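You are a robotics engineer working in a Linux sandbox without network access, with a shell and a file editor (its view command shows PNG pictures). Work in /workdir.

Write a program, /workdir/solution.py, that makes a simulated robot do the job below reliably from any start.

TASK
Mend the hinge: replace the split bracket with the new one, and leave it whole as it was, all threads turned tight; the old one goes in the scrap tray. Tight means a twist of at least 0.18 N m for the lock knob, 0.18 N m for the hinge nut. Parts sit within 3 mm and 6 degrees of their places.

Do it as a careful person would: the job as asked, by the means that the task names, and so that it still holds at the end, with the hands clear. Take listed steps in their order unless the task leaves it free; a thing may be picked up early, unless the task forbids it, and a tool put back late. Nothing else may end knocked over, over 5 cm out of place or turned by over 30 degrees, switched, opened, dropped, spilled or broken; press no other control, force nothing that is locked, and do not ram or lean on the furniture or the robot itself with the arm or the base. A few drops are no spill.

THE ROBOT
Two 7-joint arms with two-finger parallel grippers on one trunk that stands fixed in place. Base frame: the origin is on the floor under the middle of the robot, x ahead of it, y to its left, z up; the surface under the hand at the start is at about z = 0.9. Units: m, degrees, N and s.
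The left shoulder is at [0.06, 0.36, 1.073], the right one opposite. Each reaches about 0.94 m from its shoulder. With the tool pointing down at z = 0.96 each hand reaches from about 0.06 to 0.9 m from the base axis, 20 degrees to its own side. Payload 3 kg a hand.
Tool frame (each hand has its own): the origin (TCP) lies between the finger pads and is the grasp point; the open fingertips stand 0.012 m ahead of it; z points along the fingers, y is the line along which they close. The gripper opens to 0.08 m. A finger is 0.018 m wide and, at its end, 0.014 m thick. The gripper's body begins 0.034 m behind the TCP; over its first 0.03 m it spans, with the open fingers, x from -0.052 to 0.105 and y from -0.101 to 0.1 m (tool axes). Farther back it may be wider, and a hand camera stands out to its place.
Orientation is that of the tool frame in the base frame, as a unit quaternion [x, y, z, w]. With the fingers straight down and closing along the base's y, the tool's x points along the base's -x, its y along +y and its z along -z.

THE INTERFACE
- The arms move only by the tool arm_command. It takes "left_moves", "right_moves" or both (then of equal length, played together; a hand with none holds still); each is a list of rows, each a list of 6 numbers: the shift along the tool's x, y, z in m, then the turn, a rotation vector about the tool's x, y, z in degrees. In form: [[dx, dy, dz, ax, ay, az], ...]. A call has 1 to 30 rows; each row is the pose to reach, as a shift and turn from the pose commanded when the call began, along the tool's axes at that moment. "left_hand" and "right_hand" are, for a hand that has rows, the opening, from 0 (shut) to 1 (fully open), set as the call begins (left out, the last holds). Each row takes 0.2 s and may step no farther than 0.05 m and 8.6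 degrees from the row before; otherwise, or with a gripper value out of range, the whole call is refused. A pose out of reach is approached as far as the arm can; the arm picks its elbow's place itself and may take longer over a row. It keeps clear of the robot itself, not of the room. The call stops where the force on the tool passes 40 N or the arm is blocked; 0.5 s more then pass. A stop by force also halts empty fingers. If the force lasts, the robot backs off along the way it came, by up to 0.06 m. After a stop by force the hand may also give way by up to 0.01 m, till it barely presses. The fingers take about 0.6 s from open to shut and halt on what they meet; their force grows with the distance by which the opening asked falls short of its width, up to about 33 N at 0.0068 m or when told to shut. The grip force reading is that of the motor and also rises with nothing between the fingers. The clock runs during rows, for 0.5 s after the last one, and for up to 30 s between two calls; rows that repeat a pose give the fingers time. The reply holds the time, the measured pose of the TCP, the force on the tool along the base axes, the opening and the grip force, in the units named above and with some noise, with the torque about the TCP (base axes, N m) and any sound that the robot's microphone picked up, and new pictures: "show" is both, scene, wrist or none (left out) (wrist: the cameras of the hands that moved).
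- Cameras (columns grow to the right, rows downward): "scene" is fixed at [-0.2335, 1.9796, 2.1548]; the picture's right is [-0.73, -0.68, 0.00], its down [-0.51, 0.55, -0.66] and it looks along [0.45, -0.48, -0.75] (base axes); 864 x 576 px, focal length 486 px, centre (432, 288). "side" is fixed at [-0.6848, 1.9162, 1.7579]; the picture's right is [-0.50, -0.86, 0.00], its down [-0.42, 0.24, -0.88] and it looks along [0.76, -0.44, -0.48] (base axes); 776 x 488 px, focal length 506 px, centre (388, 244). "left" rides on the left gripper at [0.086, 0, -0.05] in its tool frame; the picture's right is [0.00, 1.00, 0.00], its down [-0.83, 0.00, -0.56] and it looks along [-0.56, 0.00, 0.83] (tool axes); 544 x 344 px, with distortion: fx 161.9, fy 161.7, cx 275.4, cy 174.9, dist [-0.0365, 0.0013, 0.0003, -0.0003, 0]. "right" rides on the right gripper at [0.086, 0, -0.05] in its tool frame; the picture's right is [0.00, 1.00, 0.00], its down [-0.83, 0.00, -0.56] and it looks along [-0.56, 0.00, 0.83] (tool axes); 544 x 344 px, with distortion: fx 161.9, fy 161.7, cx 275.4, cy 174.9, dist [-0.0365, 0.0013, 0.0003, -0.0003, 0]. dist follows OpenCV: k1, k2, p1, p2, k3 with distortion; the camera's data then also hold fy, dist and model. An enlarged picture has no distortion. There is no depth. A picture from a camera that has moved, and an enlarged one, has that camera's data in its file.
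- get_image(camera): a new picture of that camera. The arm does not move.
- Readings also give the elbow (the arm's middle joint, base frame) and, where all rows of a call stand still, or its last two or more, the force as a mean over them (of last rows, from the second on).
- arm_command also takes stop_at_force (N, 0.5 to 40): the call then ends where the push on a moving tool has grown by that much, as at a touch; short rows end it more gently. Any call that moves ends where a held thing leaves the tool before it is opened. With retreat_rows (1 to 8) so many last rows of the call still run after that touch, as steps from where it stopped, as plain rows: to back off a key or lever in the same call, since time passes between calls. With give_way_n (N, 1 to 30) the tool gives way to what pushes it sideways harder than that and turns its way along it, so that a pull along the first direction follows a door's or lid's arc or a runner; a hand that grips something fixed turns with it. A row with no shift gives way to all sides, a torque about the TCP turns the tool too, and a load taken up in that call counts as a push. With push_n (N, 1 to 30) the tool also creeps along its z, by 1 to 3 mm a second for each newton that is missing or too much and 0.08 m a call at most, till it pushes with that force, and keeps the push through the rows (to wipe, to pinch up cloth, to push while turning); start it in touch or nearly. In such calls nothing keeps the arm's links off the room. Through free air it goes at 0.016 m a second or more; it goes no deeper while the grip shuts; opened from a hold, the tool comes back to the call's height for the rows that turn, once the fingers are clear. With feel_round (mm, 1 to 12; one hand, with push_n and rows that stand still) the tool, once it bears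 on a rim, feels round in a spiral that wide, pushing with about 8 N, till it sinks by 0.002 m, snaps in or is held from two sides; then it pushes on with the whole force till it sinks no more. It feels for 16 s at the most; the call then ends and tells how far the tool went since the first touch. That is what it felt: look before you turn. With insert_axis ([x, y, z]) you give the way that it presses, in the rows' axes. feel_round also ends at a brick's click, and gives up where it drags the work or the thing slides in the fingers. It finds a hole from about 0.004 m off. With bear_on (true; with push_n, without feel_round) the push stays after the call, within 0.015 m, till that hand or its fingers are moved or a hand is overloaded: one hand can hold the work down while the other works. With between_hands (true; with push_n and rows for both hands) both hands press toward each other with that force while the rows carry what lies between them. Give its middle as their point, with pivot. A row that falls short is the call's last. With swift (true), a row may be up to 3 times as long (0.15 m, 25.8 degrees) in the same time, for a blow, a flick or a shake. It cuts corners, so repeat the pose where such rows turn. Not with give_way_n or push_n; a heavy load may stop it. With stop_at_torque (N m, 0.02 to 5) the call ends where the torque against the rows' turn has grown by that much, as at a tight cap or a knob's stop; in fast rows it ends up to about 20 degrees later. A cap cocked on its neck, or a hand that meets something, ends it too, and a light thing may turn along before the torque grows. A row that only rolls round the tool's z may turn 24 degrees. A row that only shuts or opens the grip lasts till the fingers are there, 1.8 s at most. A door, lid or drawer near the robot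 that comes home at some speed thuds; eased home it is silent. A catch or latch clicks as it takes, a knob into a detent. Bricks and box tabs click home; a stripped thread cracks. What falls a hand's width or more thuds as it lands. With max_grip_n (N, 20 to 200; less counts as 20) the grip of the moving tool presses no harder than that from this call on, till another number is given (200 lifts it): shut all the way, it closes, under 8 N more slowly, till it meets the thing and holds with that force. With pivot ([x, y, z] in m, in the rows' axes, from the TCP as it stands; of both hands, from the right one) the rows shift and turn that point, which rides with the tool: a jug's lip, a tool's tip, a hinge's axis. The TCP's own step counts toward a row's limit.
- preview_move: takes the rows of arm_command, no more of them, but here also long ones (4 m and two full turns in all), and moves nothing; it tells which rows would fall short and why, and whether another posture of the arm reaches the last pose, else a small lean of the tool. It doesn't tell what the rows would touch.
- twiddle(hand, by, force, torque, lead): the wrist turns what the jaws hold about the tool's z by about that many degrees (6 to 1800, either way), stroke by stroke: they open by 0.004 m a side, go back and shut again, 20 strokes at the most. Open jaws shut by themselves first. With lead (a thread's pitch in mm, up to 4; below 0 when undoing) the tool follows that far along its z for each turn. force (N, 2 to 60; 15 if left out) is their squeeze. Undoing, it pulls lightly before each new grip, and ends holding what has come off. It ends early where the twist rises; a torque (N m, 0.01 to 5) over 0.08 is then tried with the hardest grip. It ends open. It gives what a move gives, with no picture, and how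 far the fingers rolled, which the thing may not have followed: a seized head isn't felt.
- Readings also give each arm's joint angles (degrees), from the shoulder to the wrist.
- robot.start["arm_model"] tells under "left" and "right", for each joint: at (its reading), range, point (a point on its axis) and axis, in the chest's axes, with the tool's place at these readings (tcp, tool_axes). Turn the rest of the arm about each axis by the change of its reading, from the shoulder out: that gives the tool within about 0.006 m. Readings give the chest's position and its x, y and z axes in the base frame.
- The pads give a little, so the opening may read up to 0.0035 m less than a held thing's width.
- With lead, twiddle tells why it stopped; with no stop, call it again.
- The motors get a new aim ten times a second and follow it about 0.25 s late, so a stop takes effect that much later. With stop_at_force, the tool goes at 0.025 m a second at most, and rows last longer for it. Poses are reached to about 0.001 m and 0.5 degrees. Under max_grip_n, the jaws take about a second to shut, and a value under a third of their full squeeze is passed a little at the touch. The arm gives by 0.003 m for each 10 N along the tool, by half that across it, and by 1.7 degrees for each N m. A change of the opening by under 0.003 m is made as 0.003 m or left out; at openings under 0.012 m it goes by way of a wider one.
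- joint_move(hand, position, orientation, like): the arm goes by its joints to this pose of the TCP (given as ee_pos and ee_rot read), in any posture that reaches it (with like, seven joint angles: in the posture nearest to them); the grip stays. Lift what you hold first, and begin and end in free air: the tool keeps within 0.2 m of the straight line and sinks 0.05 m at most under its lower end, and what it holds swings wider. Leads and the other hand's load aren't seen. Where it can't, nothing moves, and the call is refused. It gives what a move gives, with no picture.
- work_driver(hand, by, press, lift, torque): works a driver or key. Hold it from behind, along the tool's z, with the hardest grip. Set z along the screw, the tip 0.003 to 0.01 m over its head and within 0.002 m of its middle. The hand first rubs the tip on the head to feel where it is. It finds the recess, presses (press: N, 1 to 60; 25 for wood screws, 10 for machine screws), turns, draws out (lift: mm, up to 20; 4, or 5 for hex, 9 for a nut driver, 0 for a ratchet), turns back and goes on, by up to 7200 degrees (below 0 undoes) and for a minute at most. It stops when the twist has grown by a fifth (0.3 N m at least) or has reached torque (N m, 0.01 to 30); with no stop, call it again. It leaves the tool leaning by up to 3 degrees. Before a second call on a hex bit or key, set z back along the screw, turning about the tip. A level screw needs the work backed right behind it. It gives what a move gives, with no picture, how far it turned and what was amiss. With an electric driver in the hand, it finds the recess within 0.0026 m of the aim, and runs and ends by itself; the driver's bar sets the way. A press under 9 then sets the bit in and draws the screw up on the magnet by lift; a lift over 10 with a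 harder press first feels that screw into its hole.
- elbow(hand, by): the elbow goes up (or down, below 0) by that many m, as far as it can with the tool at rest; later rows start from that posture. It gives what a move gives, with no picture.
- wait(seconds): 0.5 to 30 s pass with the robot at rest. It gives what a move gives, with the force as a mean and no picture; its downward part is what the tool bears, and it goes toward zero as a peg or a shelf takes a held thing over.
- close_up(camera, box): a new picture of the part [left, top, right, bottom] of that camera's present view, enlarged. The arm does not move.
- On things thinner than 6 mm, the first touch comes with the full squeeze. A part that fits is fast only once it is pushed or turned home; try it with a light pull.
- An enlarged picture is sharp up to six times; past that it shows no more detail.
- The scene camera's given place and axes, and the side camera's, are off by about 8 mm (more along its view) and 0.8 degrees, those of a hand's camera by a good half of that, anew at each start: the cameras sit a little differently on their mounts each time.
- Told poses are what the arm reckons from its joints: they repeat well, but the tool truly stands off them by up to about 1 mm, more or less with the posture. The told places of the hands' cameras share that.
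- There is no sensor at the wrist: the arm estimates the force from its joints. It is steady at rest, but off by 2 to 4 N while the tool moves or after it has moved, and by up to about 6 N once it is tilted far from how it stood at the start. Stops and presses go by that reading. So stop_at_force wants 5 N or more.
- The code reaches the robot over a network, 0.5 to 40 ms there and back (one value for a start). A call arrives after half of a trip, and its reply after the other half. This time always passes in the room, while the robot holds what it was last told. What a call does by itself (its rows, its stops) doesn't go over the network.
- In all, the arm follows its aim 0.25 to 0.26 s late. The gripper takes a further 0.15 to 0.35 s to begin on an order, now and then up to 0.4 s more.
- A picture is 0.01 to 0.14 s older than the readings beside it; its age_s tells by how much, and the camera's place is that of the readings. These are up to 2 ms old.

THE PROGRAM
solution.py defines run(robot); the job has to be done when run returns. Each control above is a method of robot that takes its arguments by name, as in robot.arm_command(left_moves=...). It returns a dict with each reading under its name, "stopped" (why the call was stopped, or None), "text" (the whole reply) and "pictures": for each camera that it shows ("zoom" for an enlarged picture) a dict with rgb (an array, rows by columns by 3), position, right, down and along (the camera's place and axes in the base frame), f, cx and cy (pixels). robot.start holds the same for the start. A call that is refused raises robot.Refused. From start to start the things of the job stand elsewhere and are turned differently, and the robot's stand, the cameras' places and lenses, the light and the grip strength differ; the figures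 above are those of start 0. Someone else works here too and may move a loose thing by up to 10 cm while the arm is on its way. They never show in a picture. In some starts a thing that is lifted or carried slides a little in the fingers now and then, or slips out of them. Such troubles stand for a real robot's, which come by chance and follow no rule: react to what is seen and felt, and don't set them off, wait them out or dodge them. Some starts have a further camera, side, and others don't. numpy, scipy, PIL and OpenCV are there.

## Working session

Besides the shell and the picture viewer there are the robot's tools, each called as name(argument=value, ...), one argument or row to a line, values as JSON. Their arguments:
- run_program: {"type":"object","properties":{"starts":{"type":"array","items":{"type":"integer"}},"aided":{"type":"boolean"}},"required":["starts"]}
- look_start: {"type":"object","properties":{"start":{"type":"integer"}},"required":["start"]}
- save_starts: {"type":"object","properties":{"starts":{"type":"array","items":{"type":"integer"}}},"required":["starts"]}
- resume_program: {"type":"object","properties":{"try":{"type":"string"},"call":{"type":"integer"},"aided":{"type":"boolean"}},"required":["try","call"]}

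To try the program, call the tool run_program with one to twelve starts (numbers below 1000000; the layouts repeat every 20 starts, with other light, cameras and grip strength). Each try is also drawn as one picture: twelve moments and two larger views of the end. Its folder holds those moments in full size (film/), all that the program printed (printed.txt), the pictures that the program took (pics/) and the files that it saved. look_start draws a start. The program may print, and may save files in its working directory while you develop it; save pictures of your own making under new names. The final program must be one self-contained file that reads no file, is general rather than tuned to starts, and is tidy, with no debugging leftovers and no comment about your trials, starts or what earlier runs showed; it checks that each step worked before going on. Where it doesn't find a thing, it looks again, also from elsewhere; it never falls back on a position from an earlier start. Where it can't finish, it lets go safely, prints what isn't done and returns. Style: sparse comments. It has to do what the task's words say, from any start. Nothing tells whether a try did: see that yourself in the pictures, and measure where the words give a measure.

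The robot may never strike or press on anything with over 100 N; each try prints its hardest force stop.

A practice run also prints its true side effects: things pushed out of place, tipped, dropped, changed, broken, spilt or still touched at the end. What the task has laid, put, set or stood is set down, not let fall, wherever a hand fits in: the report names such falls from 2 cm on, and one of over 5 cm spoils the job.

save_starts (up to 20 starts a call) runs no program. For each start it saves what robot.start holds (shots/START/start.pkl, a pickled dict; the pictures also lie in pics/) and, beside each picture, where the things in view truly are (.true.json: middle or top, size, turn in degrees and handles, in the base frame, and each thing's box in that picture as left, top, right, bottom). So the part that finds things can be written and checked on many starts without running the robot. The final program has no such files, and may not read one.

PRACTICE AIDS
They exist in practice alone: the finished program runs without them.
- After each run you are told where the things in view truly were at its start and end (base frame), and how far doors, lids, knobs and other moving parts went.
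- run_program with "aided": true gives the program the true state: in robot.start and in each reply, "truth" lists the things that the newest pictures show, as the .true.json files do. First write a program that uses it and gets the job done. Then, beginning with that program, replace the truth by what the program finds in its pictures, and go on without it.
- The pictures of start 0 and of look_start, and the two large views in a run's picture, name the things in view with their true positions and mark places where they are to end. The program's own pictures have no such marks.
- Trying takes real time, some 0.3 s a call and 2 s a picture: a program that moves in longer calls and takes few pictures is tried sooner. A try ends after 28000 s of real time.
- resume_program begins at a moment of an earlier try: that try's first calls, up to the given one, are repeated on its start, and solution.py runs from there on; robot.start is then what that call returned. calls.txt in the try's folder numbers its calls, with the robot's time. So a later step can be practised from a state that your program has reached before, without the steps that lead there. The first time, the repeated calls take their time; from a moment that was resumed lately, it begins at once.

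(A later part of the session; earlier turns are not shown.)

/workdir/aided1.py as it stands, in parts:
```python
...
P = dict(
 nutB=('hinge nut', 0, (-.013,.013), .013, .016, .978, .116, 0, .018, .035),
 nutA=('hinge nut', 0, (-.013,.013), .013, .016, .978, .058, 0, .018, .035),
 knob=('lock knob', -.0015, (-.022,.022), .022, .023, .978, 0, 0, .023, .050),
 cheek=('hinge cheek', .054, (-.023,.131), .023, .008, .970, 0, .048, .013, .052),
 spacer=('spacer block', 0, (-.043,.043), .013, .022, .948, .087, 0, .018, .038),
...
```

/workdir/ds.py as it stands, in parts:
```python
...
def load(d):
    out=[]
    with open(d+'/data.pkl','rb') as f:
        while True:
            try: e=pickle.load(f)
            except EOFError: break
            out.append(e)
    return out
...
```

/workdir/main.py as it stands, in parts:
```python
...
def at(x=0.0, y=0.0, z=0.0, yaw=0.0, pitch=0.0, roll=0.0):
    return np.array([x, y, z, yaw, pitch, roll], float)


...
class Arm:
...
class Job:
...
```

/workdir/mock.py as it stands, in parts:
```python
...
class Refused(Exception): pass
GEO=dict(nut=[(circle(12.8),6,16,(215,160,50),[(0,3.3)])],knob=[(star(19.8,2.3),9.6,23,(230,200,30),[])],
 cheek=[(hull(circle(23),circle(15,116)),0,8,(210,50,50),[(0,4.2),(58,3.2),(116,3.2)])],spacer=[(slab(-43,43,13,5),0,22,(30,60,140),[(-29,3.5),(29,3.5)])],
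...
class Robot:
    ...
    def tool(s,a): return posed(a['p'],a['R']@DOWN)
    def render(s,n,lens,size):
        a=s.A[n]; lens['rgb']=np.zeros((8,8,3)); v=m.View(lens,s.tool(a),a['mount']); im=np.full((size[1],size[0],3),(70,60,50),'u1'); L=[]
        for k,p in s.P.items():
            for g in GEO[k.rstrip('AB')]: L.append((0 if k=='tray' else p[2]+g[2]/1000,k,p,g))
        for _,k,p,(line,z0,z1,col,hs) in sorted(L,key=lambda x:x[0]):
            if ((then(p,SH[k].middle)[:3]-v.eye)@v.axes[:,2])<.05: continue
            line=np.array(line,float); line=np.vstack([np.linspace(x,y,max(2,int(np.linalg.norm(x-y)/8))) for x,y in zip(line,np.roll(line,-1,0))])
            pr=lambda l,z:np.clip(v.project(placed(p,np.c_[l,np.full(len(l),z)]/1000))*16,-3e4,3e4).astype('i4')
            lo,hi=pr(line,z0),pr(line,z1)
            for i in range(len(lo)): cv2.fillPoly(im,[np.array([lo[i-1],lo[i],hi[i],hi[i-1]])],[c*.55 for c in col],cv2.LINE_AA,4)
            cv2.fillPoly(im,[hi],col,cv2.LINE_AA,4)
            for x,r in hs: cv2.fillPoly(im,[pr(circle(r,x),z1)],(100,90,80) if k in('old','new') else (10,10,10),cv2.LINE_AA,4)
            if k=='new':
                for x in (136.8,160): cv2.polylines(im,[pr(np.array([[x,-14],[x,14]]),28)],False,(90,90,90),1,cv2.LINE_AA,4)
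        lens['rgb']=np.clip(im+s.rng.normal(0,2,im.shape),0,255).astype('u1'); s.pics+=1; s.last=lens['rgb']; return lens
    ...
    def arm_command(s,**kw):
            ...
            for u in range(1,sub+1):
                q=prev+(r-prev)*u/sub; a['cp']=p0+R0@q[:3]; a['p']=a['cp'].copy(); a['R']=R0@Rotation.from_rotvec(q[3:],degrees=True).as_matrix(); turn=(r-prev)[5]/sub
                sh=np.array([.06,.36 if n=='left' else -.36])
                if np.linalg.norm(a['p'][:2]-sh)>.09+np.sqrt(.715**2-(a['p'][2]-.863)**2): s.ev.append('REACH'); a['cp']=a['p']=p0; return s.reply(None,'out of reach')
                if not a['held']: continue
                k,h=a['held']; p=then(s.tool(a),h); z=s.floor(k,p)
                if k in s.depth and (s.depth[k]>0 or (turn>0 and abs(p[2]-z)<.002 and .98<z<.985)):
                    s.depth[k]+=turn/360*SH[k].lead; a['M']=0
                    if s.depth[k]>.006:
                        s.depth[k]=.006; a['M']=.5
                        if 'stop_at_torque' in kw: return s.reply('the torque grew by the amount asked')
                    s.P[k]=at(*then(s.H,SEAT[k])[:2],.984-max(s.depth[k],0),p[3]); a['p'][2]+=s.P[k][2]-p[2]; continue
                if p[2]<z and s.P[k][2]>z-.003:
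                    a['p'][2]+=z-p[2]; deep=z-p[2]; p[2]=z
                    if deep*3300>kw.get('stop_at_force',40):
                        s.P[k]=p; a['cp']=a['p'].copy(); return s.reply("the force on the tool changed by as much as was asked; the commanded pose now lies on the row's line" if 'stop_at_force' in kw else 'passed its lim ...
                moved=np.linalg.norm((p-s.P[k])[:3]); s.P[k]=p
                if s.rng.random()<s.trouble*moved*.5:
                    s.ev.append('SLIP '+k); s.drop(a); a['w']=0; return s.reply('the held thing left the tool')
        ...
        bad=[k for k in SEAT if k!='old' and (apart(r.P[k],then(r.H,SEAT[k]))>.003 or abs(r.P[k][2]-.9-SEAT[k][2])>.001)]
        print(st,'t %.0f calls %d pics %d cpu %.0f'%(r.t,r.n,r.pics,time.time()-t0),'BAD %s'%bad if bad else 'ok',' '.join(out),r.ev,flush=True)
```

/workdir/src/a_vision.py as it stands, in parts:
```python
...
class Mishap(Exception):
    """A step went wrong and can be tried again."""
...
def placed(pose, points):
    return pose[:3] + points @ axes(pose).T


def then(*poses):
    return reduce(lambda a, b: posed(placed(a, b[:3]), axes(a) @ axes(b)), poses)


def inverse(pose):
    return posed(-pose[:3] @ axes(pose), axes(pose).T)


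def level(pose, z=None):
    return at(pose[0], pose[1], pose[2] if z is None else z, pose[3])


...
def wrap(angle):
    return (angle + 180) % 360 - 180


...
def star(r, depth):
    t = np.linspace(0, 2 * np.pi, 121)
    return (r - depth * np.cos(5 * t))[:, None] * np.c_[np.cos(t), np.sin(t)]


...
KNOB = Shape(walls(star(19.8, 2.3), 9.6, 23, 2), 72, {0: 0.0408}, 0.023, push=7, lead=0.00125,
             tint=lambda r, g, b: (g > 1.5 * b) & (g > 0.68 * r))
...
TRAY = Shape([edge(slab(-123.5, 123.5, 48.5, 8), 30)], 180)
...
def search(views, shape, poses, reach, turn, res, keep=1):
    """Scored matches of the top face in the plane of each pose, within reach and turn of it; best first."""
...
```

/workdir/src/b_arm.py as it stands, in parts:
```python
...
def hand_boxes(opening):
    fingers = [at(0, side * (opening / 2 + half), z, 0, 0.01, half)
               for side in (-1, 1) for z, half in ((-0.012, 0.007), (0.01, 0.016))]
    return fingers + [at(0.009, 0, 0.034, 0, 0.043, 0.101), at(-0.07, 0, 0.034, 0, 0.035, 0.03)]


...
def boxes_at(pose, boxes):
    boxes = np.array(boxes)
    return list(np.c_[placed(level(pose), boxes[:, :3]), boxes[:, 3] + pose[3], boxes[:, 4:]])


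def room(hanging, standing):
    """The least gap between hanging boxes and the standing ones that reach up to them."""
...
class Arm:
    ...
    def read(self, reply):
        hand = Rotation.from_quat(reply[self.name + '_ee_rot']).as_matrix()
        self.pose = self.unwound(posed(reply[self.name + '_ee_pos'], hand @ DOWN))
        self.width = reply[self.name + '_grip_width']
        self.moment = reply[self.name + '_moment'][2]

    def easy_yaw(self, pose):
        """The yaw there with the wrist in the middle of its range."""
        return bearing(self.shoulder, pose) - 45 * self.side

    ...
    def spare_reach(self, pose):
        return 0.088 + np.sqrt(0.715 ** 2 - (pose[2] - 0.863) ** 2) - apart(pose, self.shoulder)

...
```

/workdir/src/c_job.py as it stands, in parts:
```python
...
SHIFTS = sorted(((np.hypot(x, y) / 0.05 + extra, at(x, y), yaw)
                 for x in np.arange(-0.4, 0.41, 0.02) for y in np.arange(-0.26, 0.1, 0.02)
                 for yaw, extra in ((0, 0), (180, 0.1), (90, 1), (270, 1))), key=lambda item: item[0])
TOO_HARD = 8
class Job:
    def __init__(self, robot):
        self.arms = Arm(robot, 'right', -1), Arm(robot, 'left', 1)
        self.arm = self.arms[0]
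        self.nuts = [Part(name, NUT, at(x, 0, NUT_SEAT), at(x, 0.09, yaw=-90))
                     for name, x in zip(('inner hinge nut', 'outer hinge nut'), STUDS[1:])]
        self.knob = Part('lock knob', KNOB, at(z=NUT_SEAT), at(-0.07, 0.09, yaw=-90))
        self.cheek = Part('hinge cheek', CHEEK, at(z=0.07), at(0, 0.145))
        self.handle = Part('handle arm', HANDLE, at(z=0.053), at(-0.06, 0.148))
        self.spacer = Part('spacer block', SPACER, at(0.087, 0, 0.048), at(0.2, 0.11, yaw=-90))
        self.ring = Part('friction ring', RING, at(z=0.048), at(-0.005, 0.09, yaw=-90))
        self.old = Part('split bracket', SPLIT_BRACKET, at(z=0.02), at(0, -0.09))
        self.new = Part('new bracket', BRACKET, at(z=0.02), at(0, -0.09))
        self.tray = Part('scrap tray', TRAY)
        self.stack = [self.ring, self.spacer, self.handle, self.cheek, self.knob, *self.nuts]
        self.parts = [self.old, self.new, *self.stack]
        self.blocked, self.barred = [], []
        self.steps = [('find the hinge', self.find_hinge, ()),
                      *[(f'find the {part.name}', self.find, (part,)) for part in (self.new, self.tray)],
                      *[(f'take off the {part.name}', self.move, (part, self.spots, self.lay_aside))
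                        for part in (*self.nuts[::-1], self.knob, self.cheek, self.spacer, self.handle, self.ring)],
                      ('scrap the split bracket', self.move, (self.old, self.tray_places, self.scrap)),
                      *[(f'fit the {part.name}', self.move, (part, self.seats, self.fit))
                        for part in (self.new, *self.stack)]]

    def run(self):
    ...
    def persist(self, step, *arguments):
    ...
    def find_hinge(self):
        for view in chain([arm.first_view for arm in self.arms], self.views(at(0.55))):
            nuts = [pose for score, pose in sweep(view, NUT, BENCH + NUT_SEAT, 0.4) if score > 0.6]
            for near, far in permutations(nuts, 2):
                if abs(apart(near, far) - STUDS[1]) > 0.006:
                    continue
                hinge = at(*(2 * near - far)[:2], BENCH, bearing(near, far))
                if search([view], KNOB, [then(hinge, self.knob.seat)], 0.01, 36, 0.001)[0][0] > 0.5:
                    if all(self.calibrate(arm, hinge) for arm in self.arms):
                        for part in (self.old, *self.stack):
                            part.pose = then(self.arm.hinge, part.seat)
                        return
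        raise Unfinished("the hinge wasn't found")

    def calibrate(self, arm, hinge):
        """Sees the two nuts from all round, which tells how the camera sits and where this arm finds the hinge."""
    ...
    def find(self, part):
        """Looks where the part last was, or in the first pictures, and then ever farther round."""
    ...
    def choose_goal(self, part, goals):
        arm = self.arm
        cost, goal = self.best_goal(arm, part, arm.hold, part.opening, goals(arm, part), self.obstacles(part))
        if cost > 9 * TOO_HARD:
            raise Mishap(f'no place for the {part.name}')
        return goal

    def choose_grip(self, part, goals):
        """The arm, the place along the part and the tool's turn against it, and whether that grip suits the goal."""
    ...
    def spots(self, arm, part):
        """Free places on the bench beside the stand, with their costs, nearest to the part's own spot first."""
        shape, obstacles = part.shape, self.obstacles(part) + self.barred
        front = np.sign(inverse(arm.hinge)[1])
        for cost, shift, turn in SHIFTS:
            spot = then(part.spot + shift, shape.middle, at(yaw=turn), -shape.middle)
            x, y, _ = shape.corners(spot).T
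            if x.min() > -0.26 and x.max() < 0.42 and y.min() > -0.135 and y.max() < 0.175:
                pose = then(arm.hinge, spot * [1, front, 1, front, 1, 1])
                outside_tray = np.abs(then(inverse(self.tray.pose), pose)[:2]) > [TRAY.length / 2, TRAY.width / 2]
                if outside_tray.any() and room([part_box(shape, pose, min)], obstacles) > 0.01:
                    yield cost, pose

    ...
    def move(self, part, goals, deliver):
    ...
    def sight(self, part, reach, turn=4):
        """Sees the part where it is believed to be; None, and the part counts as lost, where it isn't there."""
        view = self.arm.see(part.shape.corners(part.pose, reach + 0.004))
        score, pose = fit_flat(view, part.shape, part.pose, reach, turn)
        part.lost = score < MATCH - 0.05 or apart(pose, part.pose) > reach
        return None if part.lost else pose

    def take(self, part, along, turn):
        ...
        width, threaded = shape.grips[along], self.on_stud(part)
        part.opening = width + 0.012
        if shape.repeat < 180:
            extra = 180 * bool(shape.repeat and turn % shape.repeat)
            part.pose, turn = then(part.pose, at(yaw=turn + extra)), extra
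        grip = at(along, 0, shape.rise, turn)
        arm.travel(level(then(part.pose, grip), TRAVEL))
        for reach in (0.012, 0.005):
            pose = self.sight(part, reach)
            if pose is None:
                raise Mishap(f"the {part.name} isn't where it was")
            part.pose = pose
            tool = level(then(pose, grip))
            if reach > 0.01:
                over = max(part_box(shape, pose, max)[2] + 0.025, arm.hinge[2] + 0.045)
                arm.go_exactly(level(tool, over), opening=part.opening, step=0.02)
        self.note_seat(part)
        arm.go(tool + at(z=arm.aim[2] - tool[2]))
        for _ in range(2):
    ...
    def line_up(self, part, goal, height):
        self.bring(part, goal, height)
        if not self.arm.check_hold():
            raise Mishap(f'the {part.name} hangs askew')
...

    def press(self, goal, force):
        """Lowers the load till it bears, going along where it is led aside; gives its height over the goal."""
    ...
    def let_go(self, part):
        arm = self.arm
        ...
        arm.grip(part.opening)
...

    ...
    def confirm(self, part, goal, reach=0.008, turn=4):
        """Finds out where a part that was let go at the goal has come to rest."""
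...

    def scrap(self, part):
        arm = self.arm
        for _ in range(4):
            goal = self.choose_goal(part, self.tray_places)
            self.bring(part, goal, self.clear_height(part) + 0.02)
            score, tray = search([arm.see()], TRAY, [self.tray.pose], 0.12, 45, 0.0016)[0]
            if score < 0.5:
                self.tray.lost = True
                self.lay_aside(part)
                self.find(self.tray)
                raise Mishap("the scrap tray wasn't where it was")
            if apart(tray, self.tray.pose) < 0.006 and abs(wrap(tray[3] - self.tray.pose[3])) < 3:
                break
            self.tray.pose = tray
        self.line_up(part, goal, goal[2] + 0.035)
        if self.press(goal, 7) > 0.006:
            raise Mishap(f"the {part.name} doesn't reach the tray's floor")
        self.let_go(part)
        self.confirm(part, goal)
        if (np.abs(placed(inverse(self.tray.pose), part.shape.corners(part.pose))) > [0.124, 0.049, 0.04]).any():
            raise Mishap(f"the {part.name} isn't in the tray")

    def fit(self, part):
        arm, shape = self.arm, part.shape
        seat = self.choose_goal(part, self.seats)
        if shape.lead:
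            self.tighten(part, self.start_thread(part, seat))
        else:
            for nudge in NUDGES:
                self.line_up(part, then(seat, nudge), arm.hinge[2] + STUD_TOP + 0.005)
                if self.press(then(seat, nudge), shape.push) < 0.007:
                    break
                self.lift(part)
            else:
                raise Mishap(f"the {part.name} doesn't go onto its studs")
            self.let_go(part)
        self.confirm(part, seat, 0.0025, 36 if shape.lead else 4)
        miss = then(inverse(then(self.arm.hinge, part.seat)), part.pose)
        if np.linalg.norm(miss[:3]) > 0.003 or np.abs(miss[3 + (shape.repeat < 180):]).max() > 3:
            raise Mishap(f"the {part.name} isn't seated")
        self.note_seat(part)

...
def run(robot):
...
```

```bash
cd /workdir && cat > t.py <<'E'
from mock import *
np.set_printoptions(precision=4,suppress=True,linewidth=200)
r=Robot(0); J=m.Job(r)
ff=m.fit_flat
def f(v,S,p,*a):
    o=ff(v,S,p,*a)
    if S in (m.KNOB,m.SPLIT_BRACKET): print('fit',p,o, r.P['knob' if S is m.KNOB else 'old']); cv2.imwrite('v/a.png',r.last)
    return o
m.fit_flat=f
J.find_hinge(); J.find(J.new); J.find(J.tray); print(J.tray.pose,r.P['tray'],J.new.pose,r.P['new'])
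for k in ('nutA','nutB','cheek','spacer','handle','ring'): del r.P[k]
J.parts=[J.knob,J.old,J.new]
for p,g,d in ((J.knob,J.spots,J.lay_aside),(J.old,J.tray_places,J.scrap)):
  for i in range(2):
    try: J.move(p,g,d); break
    except m.Mishap as e: print(e,J.tray.pose,p.pose)
E
python3 t.py
```

```text
[  0.5396  -0.3899   0.9001 -89.9974   0.       0.    ] [ 0.54 -0.39  0.9  90.    0.    0.  ] [ 0.491   0.2544  0.9001 47.9765  0.      0.    ] [ 0.4915  0.2538  0.9    48.      0.      0.    ]
fit [  0.6051  -0.04     0.9781 -53.9557   0.       0.    ] (np.float64(0.5387874995544171), array([  0.6042,  -0.039 ,   0.9781, -53.6113,   0.    ,   0.    ])) [ 0.605 -0.04   0.978 90.     0.     0.   ]
fit [  0.6042  -0.039    0.9781 -53.6113   0.       0.    ] (np.float64(0.4220302372289387), array([  0.604 ,  -0.0387,   0.9781, -53.7049,   0.    ,   0.    ])) [ 0.605 -0.04   0.978 90.     0.     0.   ]
the lock knob isn't where it was [  0.5396  -0.3899   0.9001 -89.9974   0.       0.    ] [  0.6042  -0.039    0.9781 -53.6113   0.       0.    ]
fit [  0.605   -0.0388   0.9798 -53.2661   4.624    3.169 ] (np.float64(0.5597724260979068), array([  0.6038,  -0.0362,   0.9801, -52.4782,   4.5801,   3.2322])) [ 0.605 -0.04   0.978 90.     0.     0.   ]
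fit [  0.6038  -0.0362   0.9801 -52.4782   4.5801   3.2322] (np.float64(0.5049140529788894), array([  0.6032,  -0.0354,   0.9802, -51.9513,   4.5502,   3.2742])) [ 0.605 -0.04   0.978 90.     0.     0.   ]
fit [ 0.515  -0.11    0.9001 -0.0043  0.      0.    ] (np.float64(0.48457698505659), array([ 0.5198, -0.1098,  0.9001,  0.0881,  0.    ,  0.    ])) [   0.5213   -0.1096    0.9    -143.9652    0.        0.    ]
fit [ 0.6051 -0.04    0.9201 90.0443  0.      0.    ] (np.float64(0.9907495517147975), array([ 0.6052, -0.0402,  0.9201, 90.0222,  0.    ,  0.    ])) [ 0.605 -0.04   0.92  90.     0.     0.   ]
fit [ 0.6052 -0.0402  0.9201 90.0222  0.      0.    ] (np.float64(0.9928409410584749), array([ 0.6052, -0.0403,  0.9201, 90.0219,  0.    ,  0.    ])) [ 0.605 -0.04   0.92  90.     0.     0.   ]
fit [ 0.5619 -0.3462  0.9041 91.8583  0.      0.    ] (np.float64(0.6315332024376776), array([ 0.5618, -0.3459,  0.9041, 91.877 ,  0.    ,  0.    ])) [ 0.5618 -0.3459  0.9    91.8605  0.      0.    ]
the split bracket isn't in the tray [  0.5652  -0.1493   0.9001 -86.2859   0.       0.    ] [ 0.5618 -0.3459  0.9041 91.877   0.      0.    ]
fit [ 0.5618 -0.3459  0.9041 91.877   0.      0.    ] (np.float64(0.9549347844865996), array([ 0.5617, -0.3445,  0.9041, 91.8804,  0.    ,  0.    ])) [ 0.5618 -0.3459  0.9    91.8605  0.      0.    ]
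fit [ 0.5617 -0.3445  0.9041 91.8804  0.      0.    ] (np.float64(0.7634047665305358), array([ 0.5617, -0.341 ,  0.9041, 91.925 ,  0.    ,  0.    ])) [ 0.5618 -0.3459  0.9    91.8605  0.      0.    ]
fit [  0.5755   0.2268   0.9041 -91.8531   0.       0.    ] (np.float64(0.7592521318588109), array([  0.5752,   0.2233,   0.9041, -91.7877,   0.    ,   0.    ])) [  0.5754   0.2279   0.9    -91.85     0.       0.    ]
the split bracket isn't in the tray [  0.5832   0.2667   0.9001 -93.7089   0.       0.    ] [  0.5752   0.2233   0.9041 -91.7877   0.       0.    ]
```

```bash
cd /workdir && python3 - <<'E'
s=open('src/c_job.py').read()
a=s.index('    def scrap(self, part):'); b=s.index('    def fit(self, part):')
s=s[:a]+'''    def scrap(self, part):
        self.find(self.tray)
        self.move(part, self.tray_places, self.lay_in_tray)
        self.find(self.tray)
        corners = placed(inverse(self.tray.pose), part.shape.corners(part.pose))
        if (np.abs(corners) > [TRAY.length / 2, TRAY.width / 2, 0.04]).any():
            raise Mishap(f"the {part.name} isn't in the tray")

    def lay_in_tray(self, part):
        goal = self.choose_goal(part, self.tray_places)
        self.line_up(part, goal, goal[2] + 0.035)
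        if self.press(goal, 7) > 0.006:
            raise Mishap(f"the {part.name} doesn't reach the tray's floor")
        self.let_go(part)
        self.confirm(part, goal)

'''+s[b:]
s=s.replace("('scrap the split bracket', self.move, (self.old, self.tray_places, self.scrap)),","('scrap the split bracket', self.scrap, (self.old,)),")
s=s.replace('''                if search([view], KNOB, [then(hinge, self.knob.seat)], 0.01, 36, 0.001)[0][0] > 0.5:
                    if all(self.calibrate(arm, hinge) for arm in self.arms):
                        for part in (self.old, *self.stack):
                            part.pose = then(self.arm.hinge, part.seat)
                        return
''','''                score, knob = search([view], KNOB, [then(hinge, self.knob.seat)], 0.01, 36, 0.001)[0]
                if score > 0.5 and all(self.calibrate(arm, hinge) for arm in self.arms):
                    for part in (self.old, *self.stack):
                        part.pose = then(self.arm.hinge, part.seat)
                    self.knob.pose[3] = knob[3]
                    return
''')
s=s.replace('''            pose = self.sight(part, reach)
            if pose is None:
                raise Mishap(f"the {part.name} isn't where it was")''','''            pose = self.sight(part, reach, 12 if shape is KNOB else 4)
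            if pose is None:
                raise Mishap(f"the {part.name} isn't where it was")''')
open('src/c_job.py','w').write(s)
s=open('mock.py').read()
s=s.replace("knob=[(star(19.8,2.3),9.6,23,(230,200,30),[])]","knob=[(star(19.8,2.3),9.6,21,(200,170,30),[]),(star(17.8,2.3),21,23,(230,200,30),[])]")
s=s.replace("fillPoly(im,[np.array([lo[i-1],lo[i],hi[i],hi[i-1]])],[c*.55 for c in col]","fillPoly(im,[np.array([lo[i-1],lo[i],hi[i],hi[i-1]])],[c*(.55 if z0!=21 else .9) for c in col]")
open('mock.py','w').write(s)
E
cat > mk.sh <<'E'
cat src/a_vision.py src/b_arm.py src/c_job.py > main.py
E
sh mk.sh; (timeout 570 python3 mock.py 0 0 1 2 3 4 5 6 7 8 9 > t1.txt 2>&1 &  timeout 570 python3 mock.py 0 10 11 12 13 14 15 16 17 18 19 > t2.txt 2>&1; wait); cat t1.txt t2.txt | grep -v "^The hinge is" | cut -c1-500
```

```text
Stopped: the lock knob doesn't come tight. Not done: fit the lock knob, fit the inner hinge nut, fit the outer hinge nut.
0 t 2476 calls 1762 pics 161 cpu 48 BAD ['nutA', 'nutB'] out:R inn:R loc:R hin:R0.075 spa:R han:R fri:R spl:R new:L' fri:R spa:R han:L' hin:L0.075' loc:R loc:R loc:R loc:R loc:R loc:R loc:R loc:R loc:R ["! the lock knob doesn't come tight", "! the lock knob doesn't come tight", "! the lock knob doesn't come tight", "! the lock knob doesn't come tight", "! the lock knob doesn't come tight", "! the lock knob doesn't come tight", "! the lock knob doesn't come tight", "! the lock knob doesn't come t
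Stopped: the lock knob doesn't take the thread. Not done: fit the lock knob, fit the inner hinge nut, fit the outer hinge nut.
1 t 1446 calls 1058 pics 197 cpu 64 BAD ['nutA', 'nutB', 'knob'] out:R inn:R loc:R hin:R spa:R han:R fri:R spl:R new:L' fri:L spa:L' han:R-0.053 hin:R loc:R loc:R loc:R loc:R loc:R loc:R loc:R loc:R loc:R ["! the lock knob doesn't come tight", "! the lock knob doesn't come tight", "! the lock knob doesn't take the thread", "! the lock knob doesn't take the thread", "! the lock knob doesn't take the thread", "! the lock knob doesn't take the thread", "! the lock knob doesn't take the thread", "! 
Stopped: the lock knob doesn't take the thread. Not done: fit the lock knob, fit the inner hinge nut, fit the outer hinge nut.
2 t 1562 calls 1128 pics 187 cpu 50 BAD ['nutA', 'nutB', 'knob'] out:R inn:R loc:R hin:R spa:R han:R-0.09' fri:R spl:R new:L' fri:L spa:L' han:R-0.09' hin:R loc:R loc:R loc:R loc:R loc:R loc:R loc:R loc:R loc:R ["! the lock knob doesn't come tight", "! the lock knob doesn't take the thread", "! the lock knob doesn't take the thread", "! the lock knob doesn't come tight", "! the lock knob doesn't come tight", "! the lock knob doesn't take the thread", "! the lock knob doesn't take the thread", "!
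Stopped: no good grip on the new bracket. Not done: fit the new bracket, fit the friction ring, fit the spacer block, fit the handle arm, fit the hinge cheek, fit the lock knob, fit the inner hinge nut, fit the outer hinge nut.
3 t 663 calls 440 pics 156 cpu 52 BAD ['nutA', 'nutB', 'knob', 'cheek', 'spacer', 'handle', 'ring', 'new'] out:R inn:R loc:R hin:R spa:R han:L-0.09' fri:R spl:R new:L new:L new:L new:L new:L new:L new:L new:L new:L new:L new:L new:L new:L new:L new:L new:L new:L new:L ['! no good grip on the new bracket', '! no good grip on the new bracket', '! no good grip on the new bracket', '! no good grip on the new bracket', '! no good grip on the new bracket', '! no good grip on the new bracket', '! no go
Stopped: the lock knob doesn't come tight. Not done: fit the lock knob, fit the inner hinge nut, fit the outer hinge nut.
4 t 2376 calls 1701 pics 171 cpu 51 BAD ['nutA', 'nutB'] out:R inn:R loc:R hin:R spa:R han:R fri:R spl:R new:L' fri:L spa:L' han:L' hin:L' loc:R loc:R loc:R loc:R loc:R loc:R loc:R loc:R loc:R ["! the lock knob doesn't come tight", "! the lock knob doesn't come tight", "! the lock knob doesn't come tight", "! the lock knob doesn't come tight", "! the lock knob doesn't come tight", "! the lock knob doesn't come tight", "! the lock knob doesn't take the thread", "! the lock knob doesn't come tight
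Stopped: the lock knob doesn't come tight. Not done: fit the lock knob, fit the inner hinge nut, fit the outer hinge nut.
5 t 1921 calls 1415 pics 185 cpu 59 BAD ['nutA', 'nutB'] out:R inn:R loc:R hin:R spa:R han:R fri:R spl:R new:R0.11' new:R0.11 fri:R spa:R han:R' hin:R loc:R loc:R loc:R loc:R loc:R loc:R loc:R loc:R loc:R ["! the lock knob doesn't take the thread", "! the lock knob doesn't take the thread", "! the lock knob doesn't take the thread", "! the lock knob doesn't take the thread", "! the lock knob doesn't come tight", "! the lock knob doesn't come tight", "! the lock knob doesn't come tight", "! the l
Stopped: the lock knob doesn't come tight. Not done: fit the lock knob, fit the inner hinge nut, fit the outer hinge nut.
6 t 2378 calls 1656 pics 145 cpu 49 BAD ['nutA', 'nutB'] out:R inn:R loc:R hin:R spa:R han:R fri:R spl:R new:L' fri:R spa:R han:L' hin:L' loc:R loc:R loc:R loc:R loc:R loc:R loc:R loc:R loc:R ["! the lock knob doesn't come tight", "! the lock knob doesn't come tight", "! the lock knob doesn't come tight", "! the lock knob doesn't come tight", "! the lock knob doesn't come tight", "! the lock knob doesn't come tight", "! the lock knob doesn't come tight", "! the lock knob doesn't come tight", "! 
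Stopped: the lock knob doesn't come tight. Not done: fit the lock knob, fit the inner hinge nut, fit the outer hinge nut.
7 t 2434 calls 1708 pics 163 cpu 58 BAD ['nutA', 'nutB'] out:R inn:R loc:R hin:R spa:R han:L-0.09' fri:R spl:R new:L' fri:L spa:L' han:L-0.09' hin:L' loc:R loc:R loc:R loc:R loc:R loc:R loc:R loc:R loc:R ["! the lock knob doesn't come tight", "! the lock knob doesn't come tight", "! the lock knob doesn't come tight", "! the lock knob doesn't come tight", "! the lock knob doesn't come tight", "! the lock knob doesn't come tight", "! the lock knob doesn't come tight", "! the lock knob doesn't come
Stopped: the lock knob doesn't come tight. Not done: fit the lock knob, fit the inner hinge nut, fit the outer hinge nut.
8 t 1836 calls 1318 pics 175 cpu 49 BAD ['nutA', 'nutB'] out:R inn:R loc:R hin:R spa:R han:L-0.09' fri:R spl:R new:L' fri:L spa:L' han:L-0.09' hin:L' loc:R loc:R loc:R loc:R loc:R loc:R loc:R loc:R loc:R ["! the lock knob doesn't come tight", "! the lock knob doesn't come tight", "! the lock knob doesn't take the thread", "! the lock knob doesn't take the thread", "! the lock knob doesn't take the thread", "! the lock knob doesn't take the thread", "! the lock knob doesn't come tight", "! the lo
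Stopped: the lock knob doesn't come tight. Not done: fit the lock knob, fit the inner hinge nut, fit the outer hinge nut.
9 t 2406 calls 1714 pics 148 cpu 43 BAD ['nutA', 'nutB'] out:R inn:R loc:R hin:R spa:R han:R fri:R spl:R new:L0.09' fri:L spa:L' han:L' hin:L' loc:R' loc:R loc:R loc:R loc:R loc:R loc:R loc:R loc:R ["! the lock knob doesn't come tight", "! the lock knob doesn't come tight", "! the lock knob doesn't come tight", "! the lock knob doesn't come tight", "! the lock knob doesn't come tight", "! the lock knob doesn't come tight", "! the lock knob doesn't come tight", "! the lock knob doesn't come tight
Stopped: the handle arm doesn't go onto its studs. Not done: fit the handle arm, fit the hinge cheek, fit the lock knob, fit the inner hinge nut, fit the outer hinge nut.
10 t 1160 calls 858 pics 200 cpu 82 BAD ['nutA', 'nutB', 'knob', 'cheek', 'handle'] out:R inn:R loc:R hin:R spa:R han:R fri:R spl:R new:L' fri:L spa:L' han:R-0.053 han:R-0.053 han:R-0.053 han:R-0.053 han:R-0.053 han:R-0.053 han:R-0.053 han:R-0.053 han:R-0.053 ["! the handle arm doesn't go onto its studs", "! the handle arm doesn't go onto its studs", "! the handle arm doesn't go onto its studs", "! the handle arm doesn't go onto its studs", "! the handle arm doesn't go onto its studs", "! the ha
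Stopped: the lock knob doesn't take the thread. Not done: fit the lock knob, fit the inner hinge nut, fit the outer hinge nut.
11 t 1428 calls 1036 pics 192 cpu 51 BAD ['nutA', 'nutB', 'knob'] out:R inn:R loc:R hin:R spa:R han:L-0.09' fri:R spl:R new:L' fri:L spa:L' han:L-0.09' hin:L' loc:R loc:R loc:R loc:R loc:R loc:R loc:R loc:R loc:R ["! the lock knob doesn't come tight", "! the lock knob doesn't come tight", "! the lock knob doesn't take the thread", "! the lock knob doesn't take the thread", "! the lock knob doesn't take the thread", "! the lock knob doesn't take the thread", "! the lock knob doesn't take the thre
Stopped: the lock knob doesn't take the thread. Not done: fit the lock knob, fit the inner hinge nut, fit the outer hinge nut.
12 t 1834 calls 1310 pics 172 cpu 48 BAD ['nutA', 'nutB', 'knob'] out:L inn:L loc:L hin:L' spa:L' han:L' fri:L spl:R new:L0.05' fri:L spa:L' han:L' hin:L' loc:L loc:L loc:L loc:L loc:L loc:L loc:L loc:L loc:L ["! the lock knob doesn't come tight", "! the lock knob doesn't take the thread", "! the lock knob doesn't take the thread", "! the lock knob doesn't take the thread", "! the lock knob doesn't come tight", "! the lock knob doesn't come tight", "! the lock knob doesn't come tight", "! the lo
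Stopped: the handle arm doesn't go onto its studs. Not done: fit the handle arm, fit the hinge cheek, fit the lock knob, fit the inner hinge nut, fit the outer hinge nut.
13 t 1205 calls 890 pics 207 cpu 85 BAD ['nutA', 'nutB', 'knob', 'cheek', 'handle'] out:L inn:R loc:R hin:R spa:L' han:R fri:R spl:R new:L' fri:L spa:L' han:R-0.053 han:R-0.053 han:R-0.053 han:R-0.053 han:R-0.053 han:R-0.053 han:R-0.053 han:R-0.053 han:R-0.053 ["! the handle arm doesn't go onto its studs", "! the handle arm doesn't go onto its studs", "! the handle arm doesn't go onto its studs", "! the handle arm doesn't go onto its studs", "! the handle arm doesn't go onto its studs", "! the h
Stopped: the lock knob doesn't come tight. Not done: fit the lock knob, fit the inner hinge nut, fit the outer hinge nut.
14 t 2337 calls 1649 pics 143 cpu 49 BAD ['nutA', 'nutB'] out:L inn:L loc:L hin:L' spa:L' han:L' fri:L spl:R new:L' fri:L spa:L' han:L' hin:L' loc:L loc:L loc:L loc:L loc:L loc:L loc:L loc:L loc:L ["! the lock knob doesn't come tight", "! the lock knob doesn't come tight", "! the lock knob doesn't come tight", "! the lock knob doesn't come tight", "! the lock knob doesn't come tight", "! the lock knob doesn't come tight", "! the lock knob doesn't come tight", "! the lock knob doesn't come tight"
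Stopped: the lock knob doesn't come tight. Not done: fit the lock knob, fit the inner hinge nut, fit the outer hinge nut.
15 t 1806 calls 1296 pics 169 cpu 53 BAD ['nutA', 'nutB'] out:R inn:R loc:R hin:R spa:R han:R-0.09' fri:R spl:R new:L' fri:R spa:R han:R-0.09' hin:R loc:R loc:R loc:R loc:R loc:R loc:R loc:R loc:R loc:R ["! the lock knob doesn't come tight", "! the lock knob doesn't come tight", "! the lock knob doesn't come tight", "! the lock knob doesn't take the thread", "! the lock knob doesn't take the thread", "! the lock knob doesn't take the thread", "! the lock knob doesn't take the thread", "! the loc
Stopped: the lock knob doesn't come tight. Not done: fit the lock knob, fit the inner hinge nut, fit the outer hinge nut.
16 t 2448 calls 1731 pics 172 cpu 66 BAD ['nutA', 'nutB'] out:R inn:R loc:R hin:R0.075 spa:R han:R fri:R spl:R new:L' fri:L spa:L' han:L' hin:L0.075' loc:R' loc:R loc:R loc:R loc:R loc:R loc:R loc:R loc:R ["! the lock knob doesn't come tight", "! the lock knob doesn't come tight", "! the lock knob doesn't come tight", "! the lock knob doesn't come tight", "! the lock knob doesn't come tight", "! the lock knob doesn't come tight", "! the lock knob doesn't come tight", "! the lock knob doesn't com
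Stopped: the handle arm doesn't go onto its studs. Not done: fit the handle arm, fit the hinge cheek, fit the lock knob, fit the inner hinge nut, fit the outer hinge nut.
17 t 1172 calls 869 pics 202 cpu 80 BAD ['nutA', 'nutB', 'knob', 'cheek', 'handle'] out:L inn:R loc:R hin:R spa:R han:R fri:R spl:R new:L' fri:L spa:L' han:R-0.053 han:R-0.053 han:R-0.053 han:R-0.053 han:R-0.053 han:R-0.053 han:R-0.053 han:R-0.053 han:R-0.053 ["! the handle arm doesn't go onto its studs", "! the handle arm doesn't go onto its studs", "! the handle arm doesn't go onto its studs", "! the handle arm doesn't go onto its studs", "! the handle arm doesn't go onto its studs", "! the ha
Stopped: the lock knob doesn't take the thread. Not done: fit the lock knob, fit the inner hinge nut, fit the outer hinge nut.
18 t 1291 calls 949 pics 197 cpu 52 BAD ['nutA', 'nutB', 'knob'] out:L inn:R loc:R hin:R spa:L' han:R fri:R spl:R new:L' fri:R spa:L' han:L' hin:L' loc:R loc:R loc:R loc:R loc:R loc:R loc:R loc:R loc:R ["! the lock knob doesn't come tight", "! the lock knob doesn't take the thread", "! the lock knob doesn't take the thread", "! the lock knob doesn't take the thread", "! the lock knob doesn't take the thread", "! the lock knob doesn't take the thread", "! the lock knob doesn't take the thread", "
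```

```bash
cd /workdir && python3 - <<'E'
s=open('src/c_job.py').read()
s=s.replace("at(x, 0.09, yaw=-90))","at(x + 0.003, 0.085, yaw=-90))").replace("at(-0.07, 0.09, yaw=-90)","at(-0.005, 0.085, yaw=-90)").replace("at(-0.005, 0.09, yaw=-90)","at(-0.085, 0.085, yaw=-90)")
s=s.replace("at(z=0.07), at(0, 0.145))","at(z=0.07), at(0, 0.147))")
s=s.replace("BRACKET, at(z=0.02), at(0, -0.09))\n        self.tray","BRACKET, at(z=0.02), at(0.25, 0.11))\n        self.tray").replace("x.max() < 0.42","x.max() < 0.44")
s=s.replace("for yaw, extra in ((0, 0), (180, 0.1), (90, 1), (270, 1)))","for yaw, extra in ((0, 0), (90, 1), (270, 1), (180, 1.5)))")
s=s.replace("        for cost, shift, turn in SHIFTS:\n","        for cost, shift, turn in SHIFTS:\n            if turn == 180 and shape.repeat == 360:\n                continue\n")
open('src/c_job.py','w').write(s)
s=open('mock.py').read()
s=s.replace("if s.depth[k]>.006:\n                        s.depth[k]=.006; a['M']=.5\n                        if 'stop_at_torque' in kw:","if s.depth[k]>=.006:\n                        s.depth[k]=.006; a['M']=.5\n                        if 'stop_at_torque' in kw and turn>0:")
s=s.replace("' '.join(out),r.ev,flush=True)","' '.join(out)[:200],str([e[:34] for e in r.ev])[:300],flush=True)")
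s=s.replace("        J.run()\n","        m.print=lambda t: t.startswith('The hinge') or r.ev.insert(0,t[8:])\n        J.run()\n")
open('mock.py','w').write(s)
E
sh mk.sh; cat > t.py <<'E'
from mock import *
np.set_printoptions(precision=4,suppress=True,linewidth=200)
r=Robot(10); J=m.Job(r)
st=J.strain; on=[0]
def f(arm,tool,o,obs):
    c=st(arm,tool,o,obs)
    if on[0]: print(arm.name,tool[:4],'%.2f reach %.3f wrist %.0f gap %.4f'%(c,arm.spare_reach(level(tool,m.TRAVEL)),wrap(tool[3]-arm.easy_yaw(tool)),m.room(m.boxes_at(tool,m.hand_boxes(o)),obs)))
    return c
J.strain=f
ch=m.Arm.check_hold
def c(a):
    o=ch(a)
    if a.load.name[:3] in('han','loc'): print(a.load.name,o,a.hold,r.A[a.name]['held'][1])
    return o
m.Arm.check_hold=c
while 'fit the handle' not in J.steps[0][0]:
    _,s,a=J.steps.pop(0); J.persist(s,*a)
on[0]=1; J.handle.shape.grips={-0.068:.0218}; print(J.choose_grip(J.handle,J.seats)); on[0]=0
for i in range(3):
    _,s,a=J.steps.pop(0)
    try: s(*a)
    except m.Mishap as e: print(e); break
E
python3 t.py | cut -c1-170 | head -40
```

```text
lock knob True [-0.0011 -0.0001 -0.0213 -0.1811 -2.2028  0.    ] [   0.0012   -0.0002   -0.0229 -144.0385    0.        0.    ]
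lock knob True [-0.0012 -0.0001 -0.0212 -0.1363 -2.2028 -0.0017] [   0.0012   -0.0002   -0.0229 -144.0385    0.        0.    ]
handle arm True [ 0.0614  0.0001 -0.0118 -0.1006  0.9016  0.    ] [ 0.0653  0.0001 -0.0142 -0.092   0.      0.    ]
handle arm True [ 0.0609  0.0001 -0.0117 -0.0944  0.9016  0.0001] [ 0.0653  0.0001 -0.0142 -0.092   0.      0.    ]
right [ 0.4069 -0.1609  0.9145 90.0454] 0.04 reach 0.375 wrist 15 gap 0.0253
right [ 0.555  -0.1078  0.9675 89.9945] 0.04 reach 0.220 wrist 18 gap 0.0342
right [  0.4069  -0.1609   0.9145 -89.9546] 80.00 reach 0.375 wrist -165 gap 0.0253
right [  0.555   -0.1078   0.9675 -90.0055] 80.00 reach 0.220 wrist -162 gap 0.0342
left [ 0.4069 -0.1609  0.9145 90.0454] 80.00 reach 0.150 wrist -169 gap 0.0253
left [ 0.5552 -0.1085  0.9671 90.0347] 80.00 reach 0.094 wrist 178 gap 0.0340
left [  0.4069  -0.1609   0.9145 -89.9546] 0.03 reach 0.150 wrist 11 gap 0.0253
left [  0.5552  -0.1085   0.9671 -89.9653] 0.00 reach 0.094 wrist -2 gap 0.0340
[<main.Arm object at 0x7f9de20f6990>, -0.068, 180, np.True_]
handle arm True [  -0.0683    0.       -0.013  -179.9559    0.        0.    ] [ -0.068    0.0003  -0.0144 179.8815   0.       0.    ]
handle arm True [  -0.0683   -0.       -0.0131 -179.8604    0.        0.    ] [ -0.068    0.0003  -0.0144 179.8815   0.       0.    ]
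lock knob True [-0.0005 -0.0002 -0.0216  0.1668 -2.2328  0.    ] [   0.0018   -0.0002   -0.0233 -143.7906    0.        0.    ]
lock knob True [-0.0005 -0.0002 -0.0216  0.2198 -2.2328 -0.0021] [   0.0018   -0.0002   -0.0233 -143.7906    0.        0.    ]
lock knob True [-0.0005 -0.0002 -0.0216  0.2306 -2.2328 -0.0025] [   0.0018   -0.0002   -0.0233 -143.7906    0.        0.    ]
lock knob True [-0.0005 -0.0002 -0.0216  0.2235 -2.2328 -0.0022] [   0.0018   -0.0002   -0.0233 -143.7906    0.        0.    ]
lock knob True [-0.0005 -0.0002 -0.0216  0.219  -2.2328 -0.002 ] [   0.0018   -0.0002   -0.0233 -143.7906    0.        0.    ]
lock knob True [-0.0005 -0.0002 -0.0216  0.2292 -2.2328 -0.0024] [   0.0018   -0.0002   -0.0233 -143.7906    0.        0.    ]
lock knob True [-0.0005 -0.0002 -0.0216  0.2227 -2.2328 -0.0022] [   0.0018   -0.0002   -0.0233 -143.7906    0.        0.    ]
```

```bash
cd /workdir && ls && wc -l main.py src/*.py mock.py && cat mk.sh
```

```text
aided1.py
all.txt
bird0.py
body.py
cal.py
cal2.py
dd.py
ds.py
ev.py
ev2.py
ev3.py
ih.pkl
ih.py
lib0.py
main.py
mk.sh
mock.py
mont.py
mounts.pkl
mounts2.pkl
mounts_r.pkl
pics
runs
shots
solution.py
src
start0
t.py
t1.txt
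t2.txt
tune.py
v
vis.py
w1.py
w2.py
  1071 main.py
   356 src/a_vision.py
   206 src/b_arm.py
   509 src/c_job.py
   131 mock.py
  2273 total
cat src/a_vision.py src/b_arm.py src/c_job.py > main.py
```

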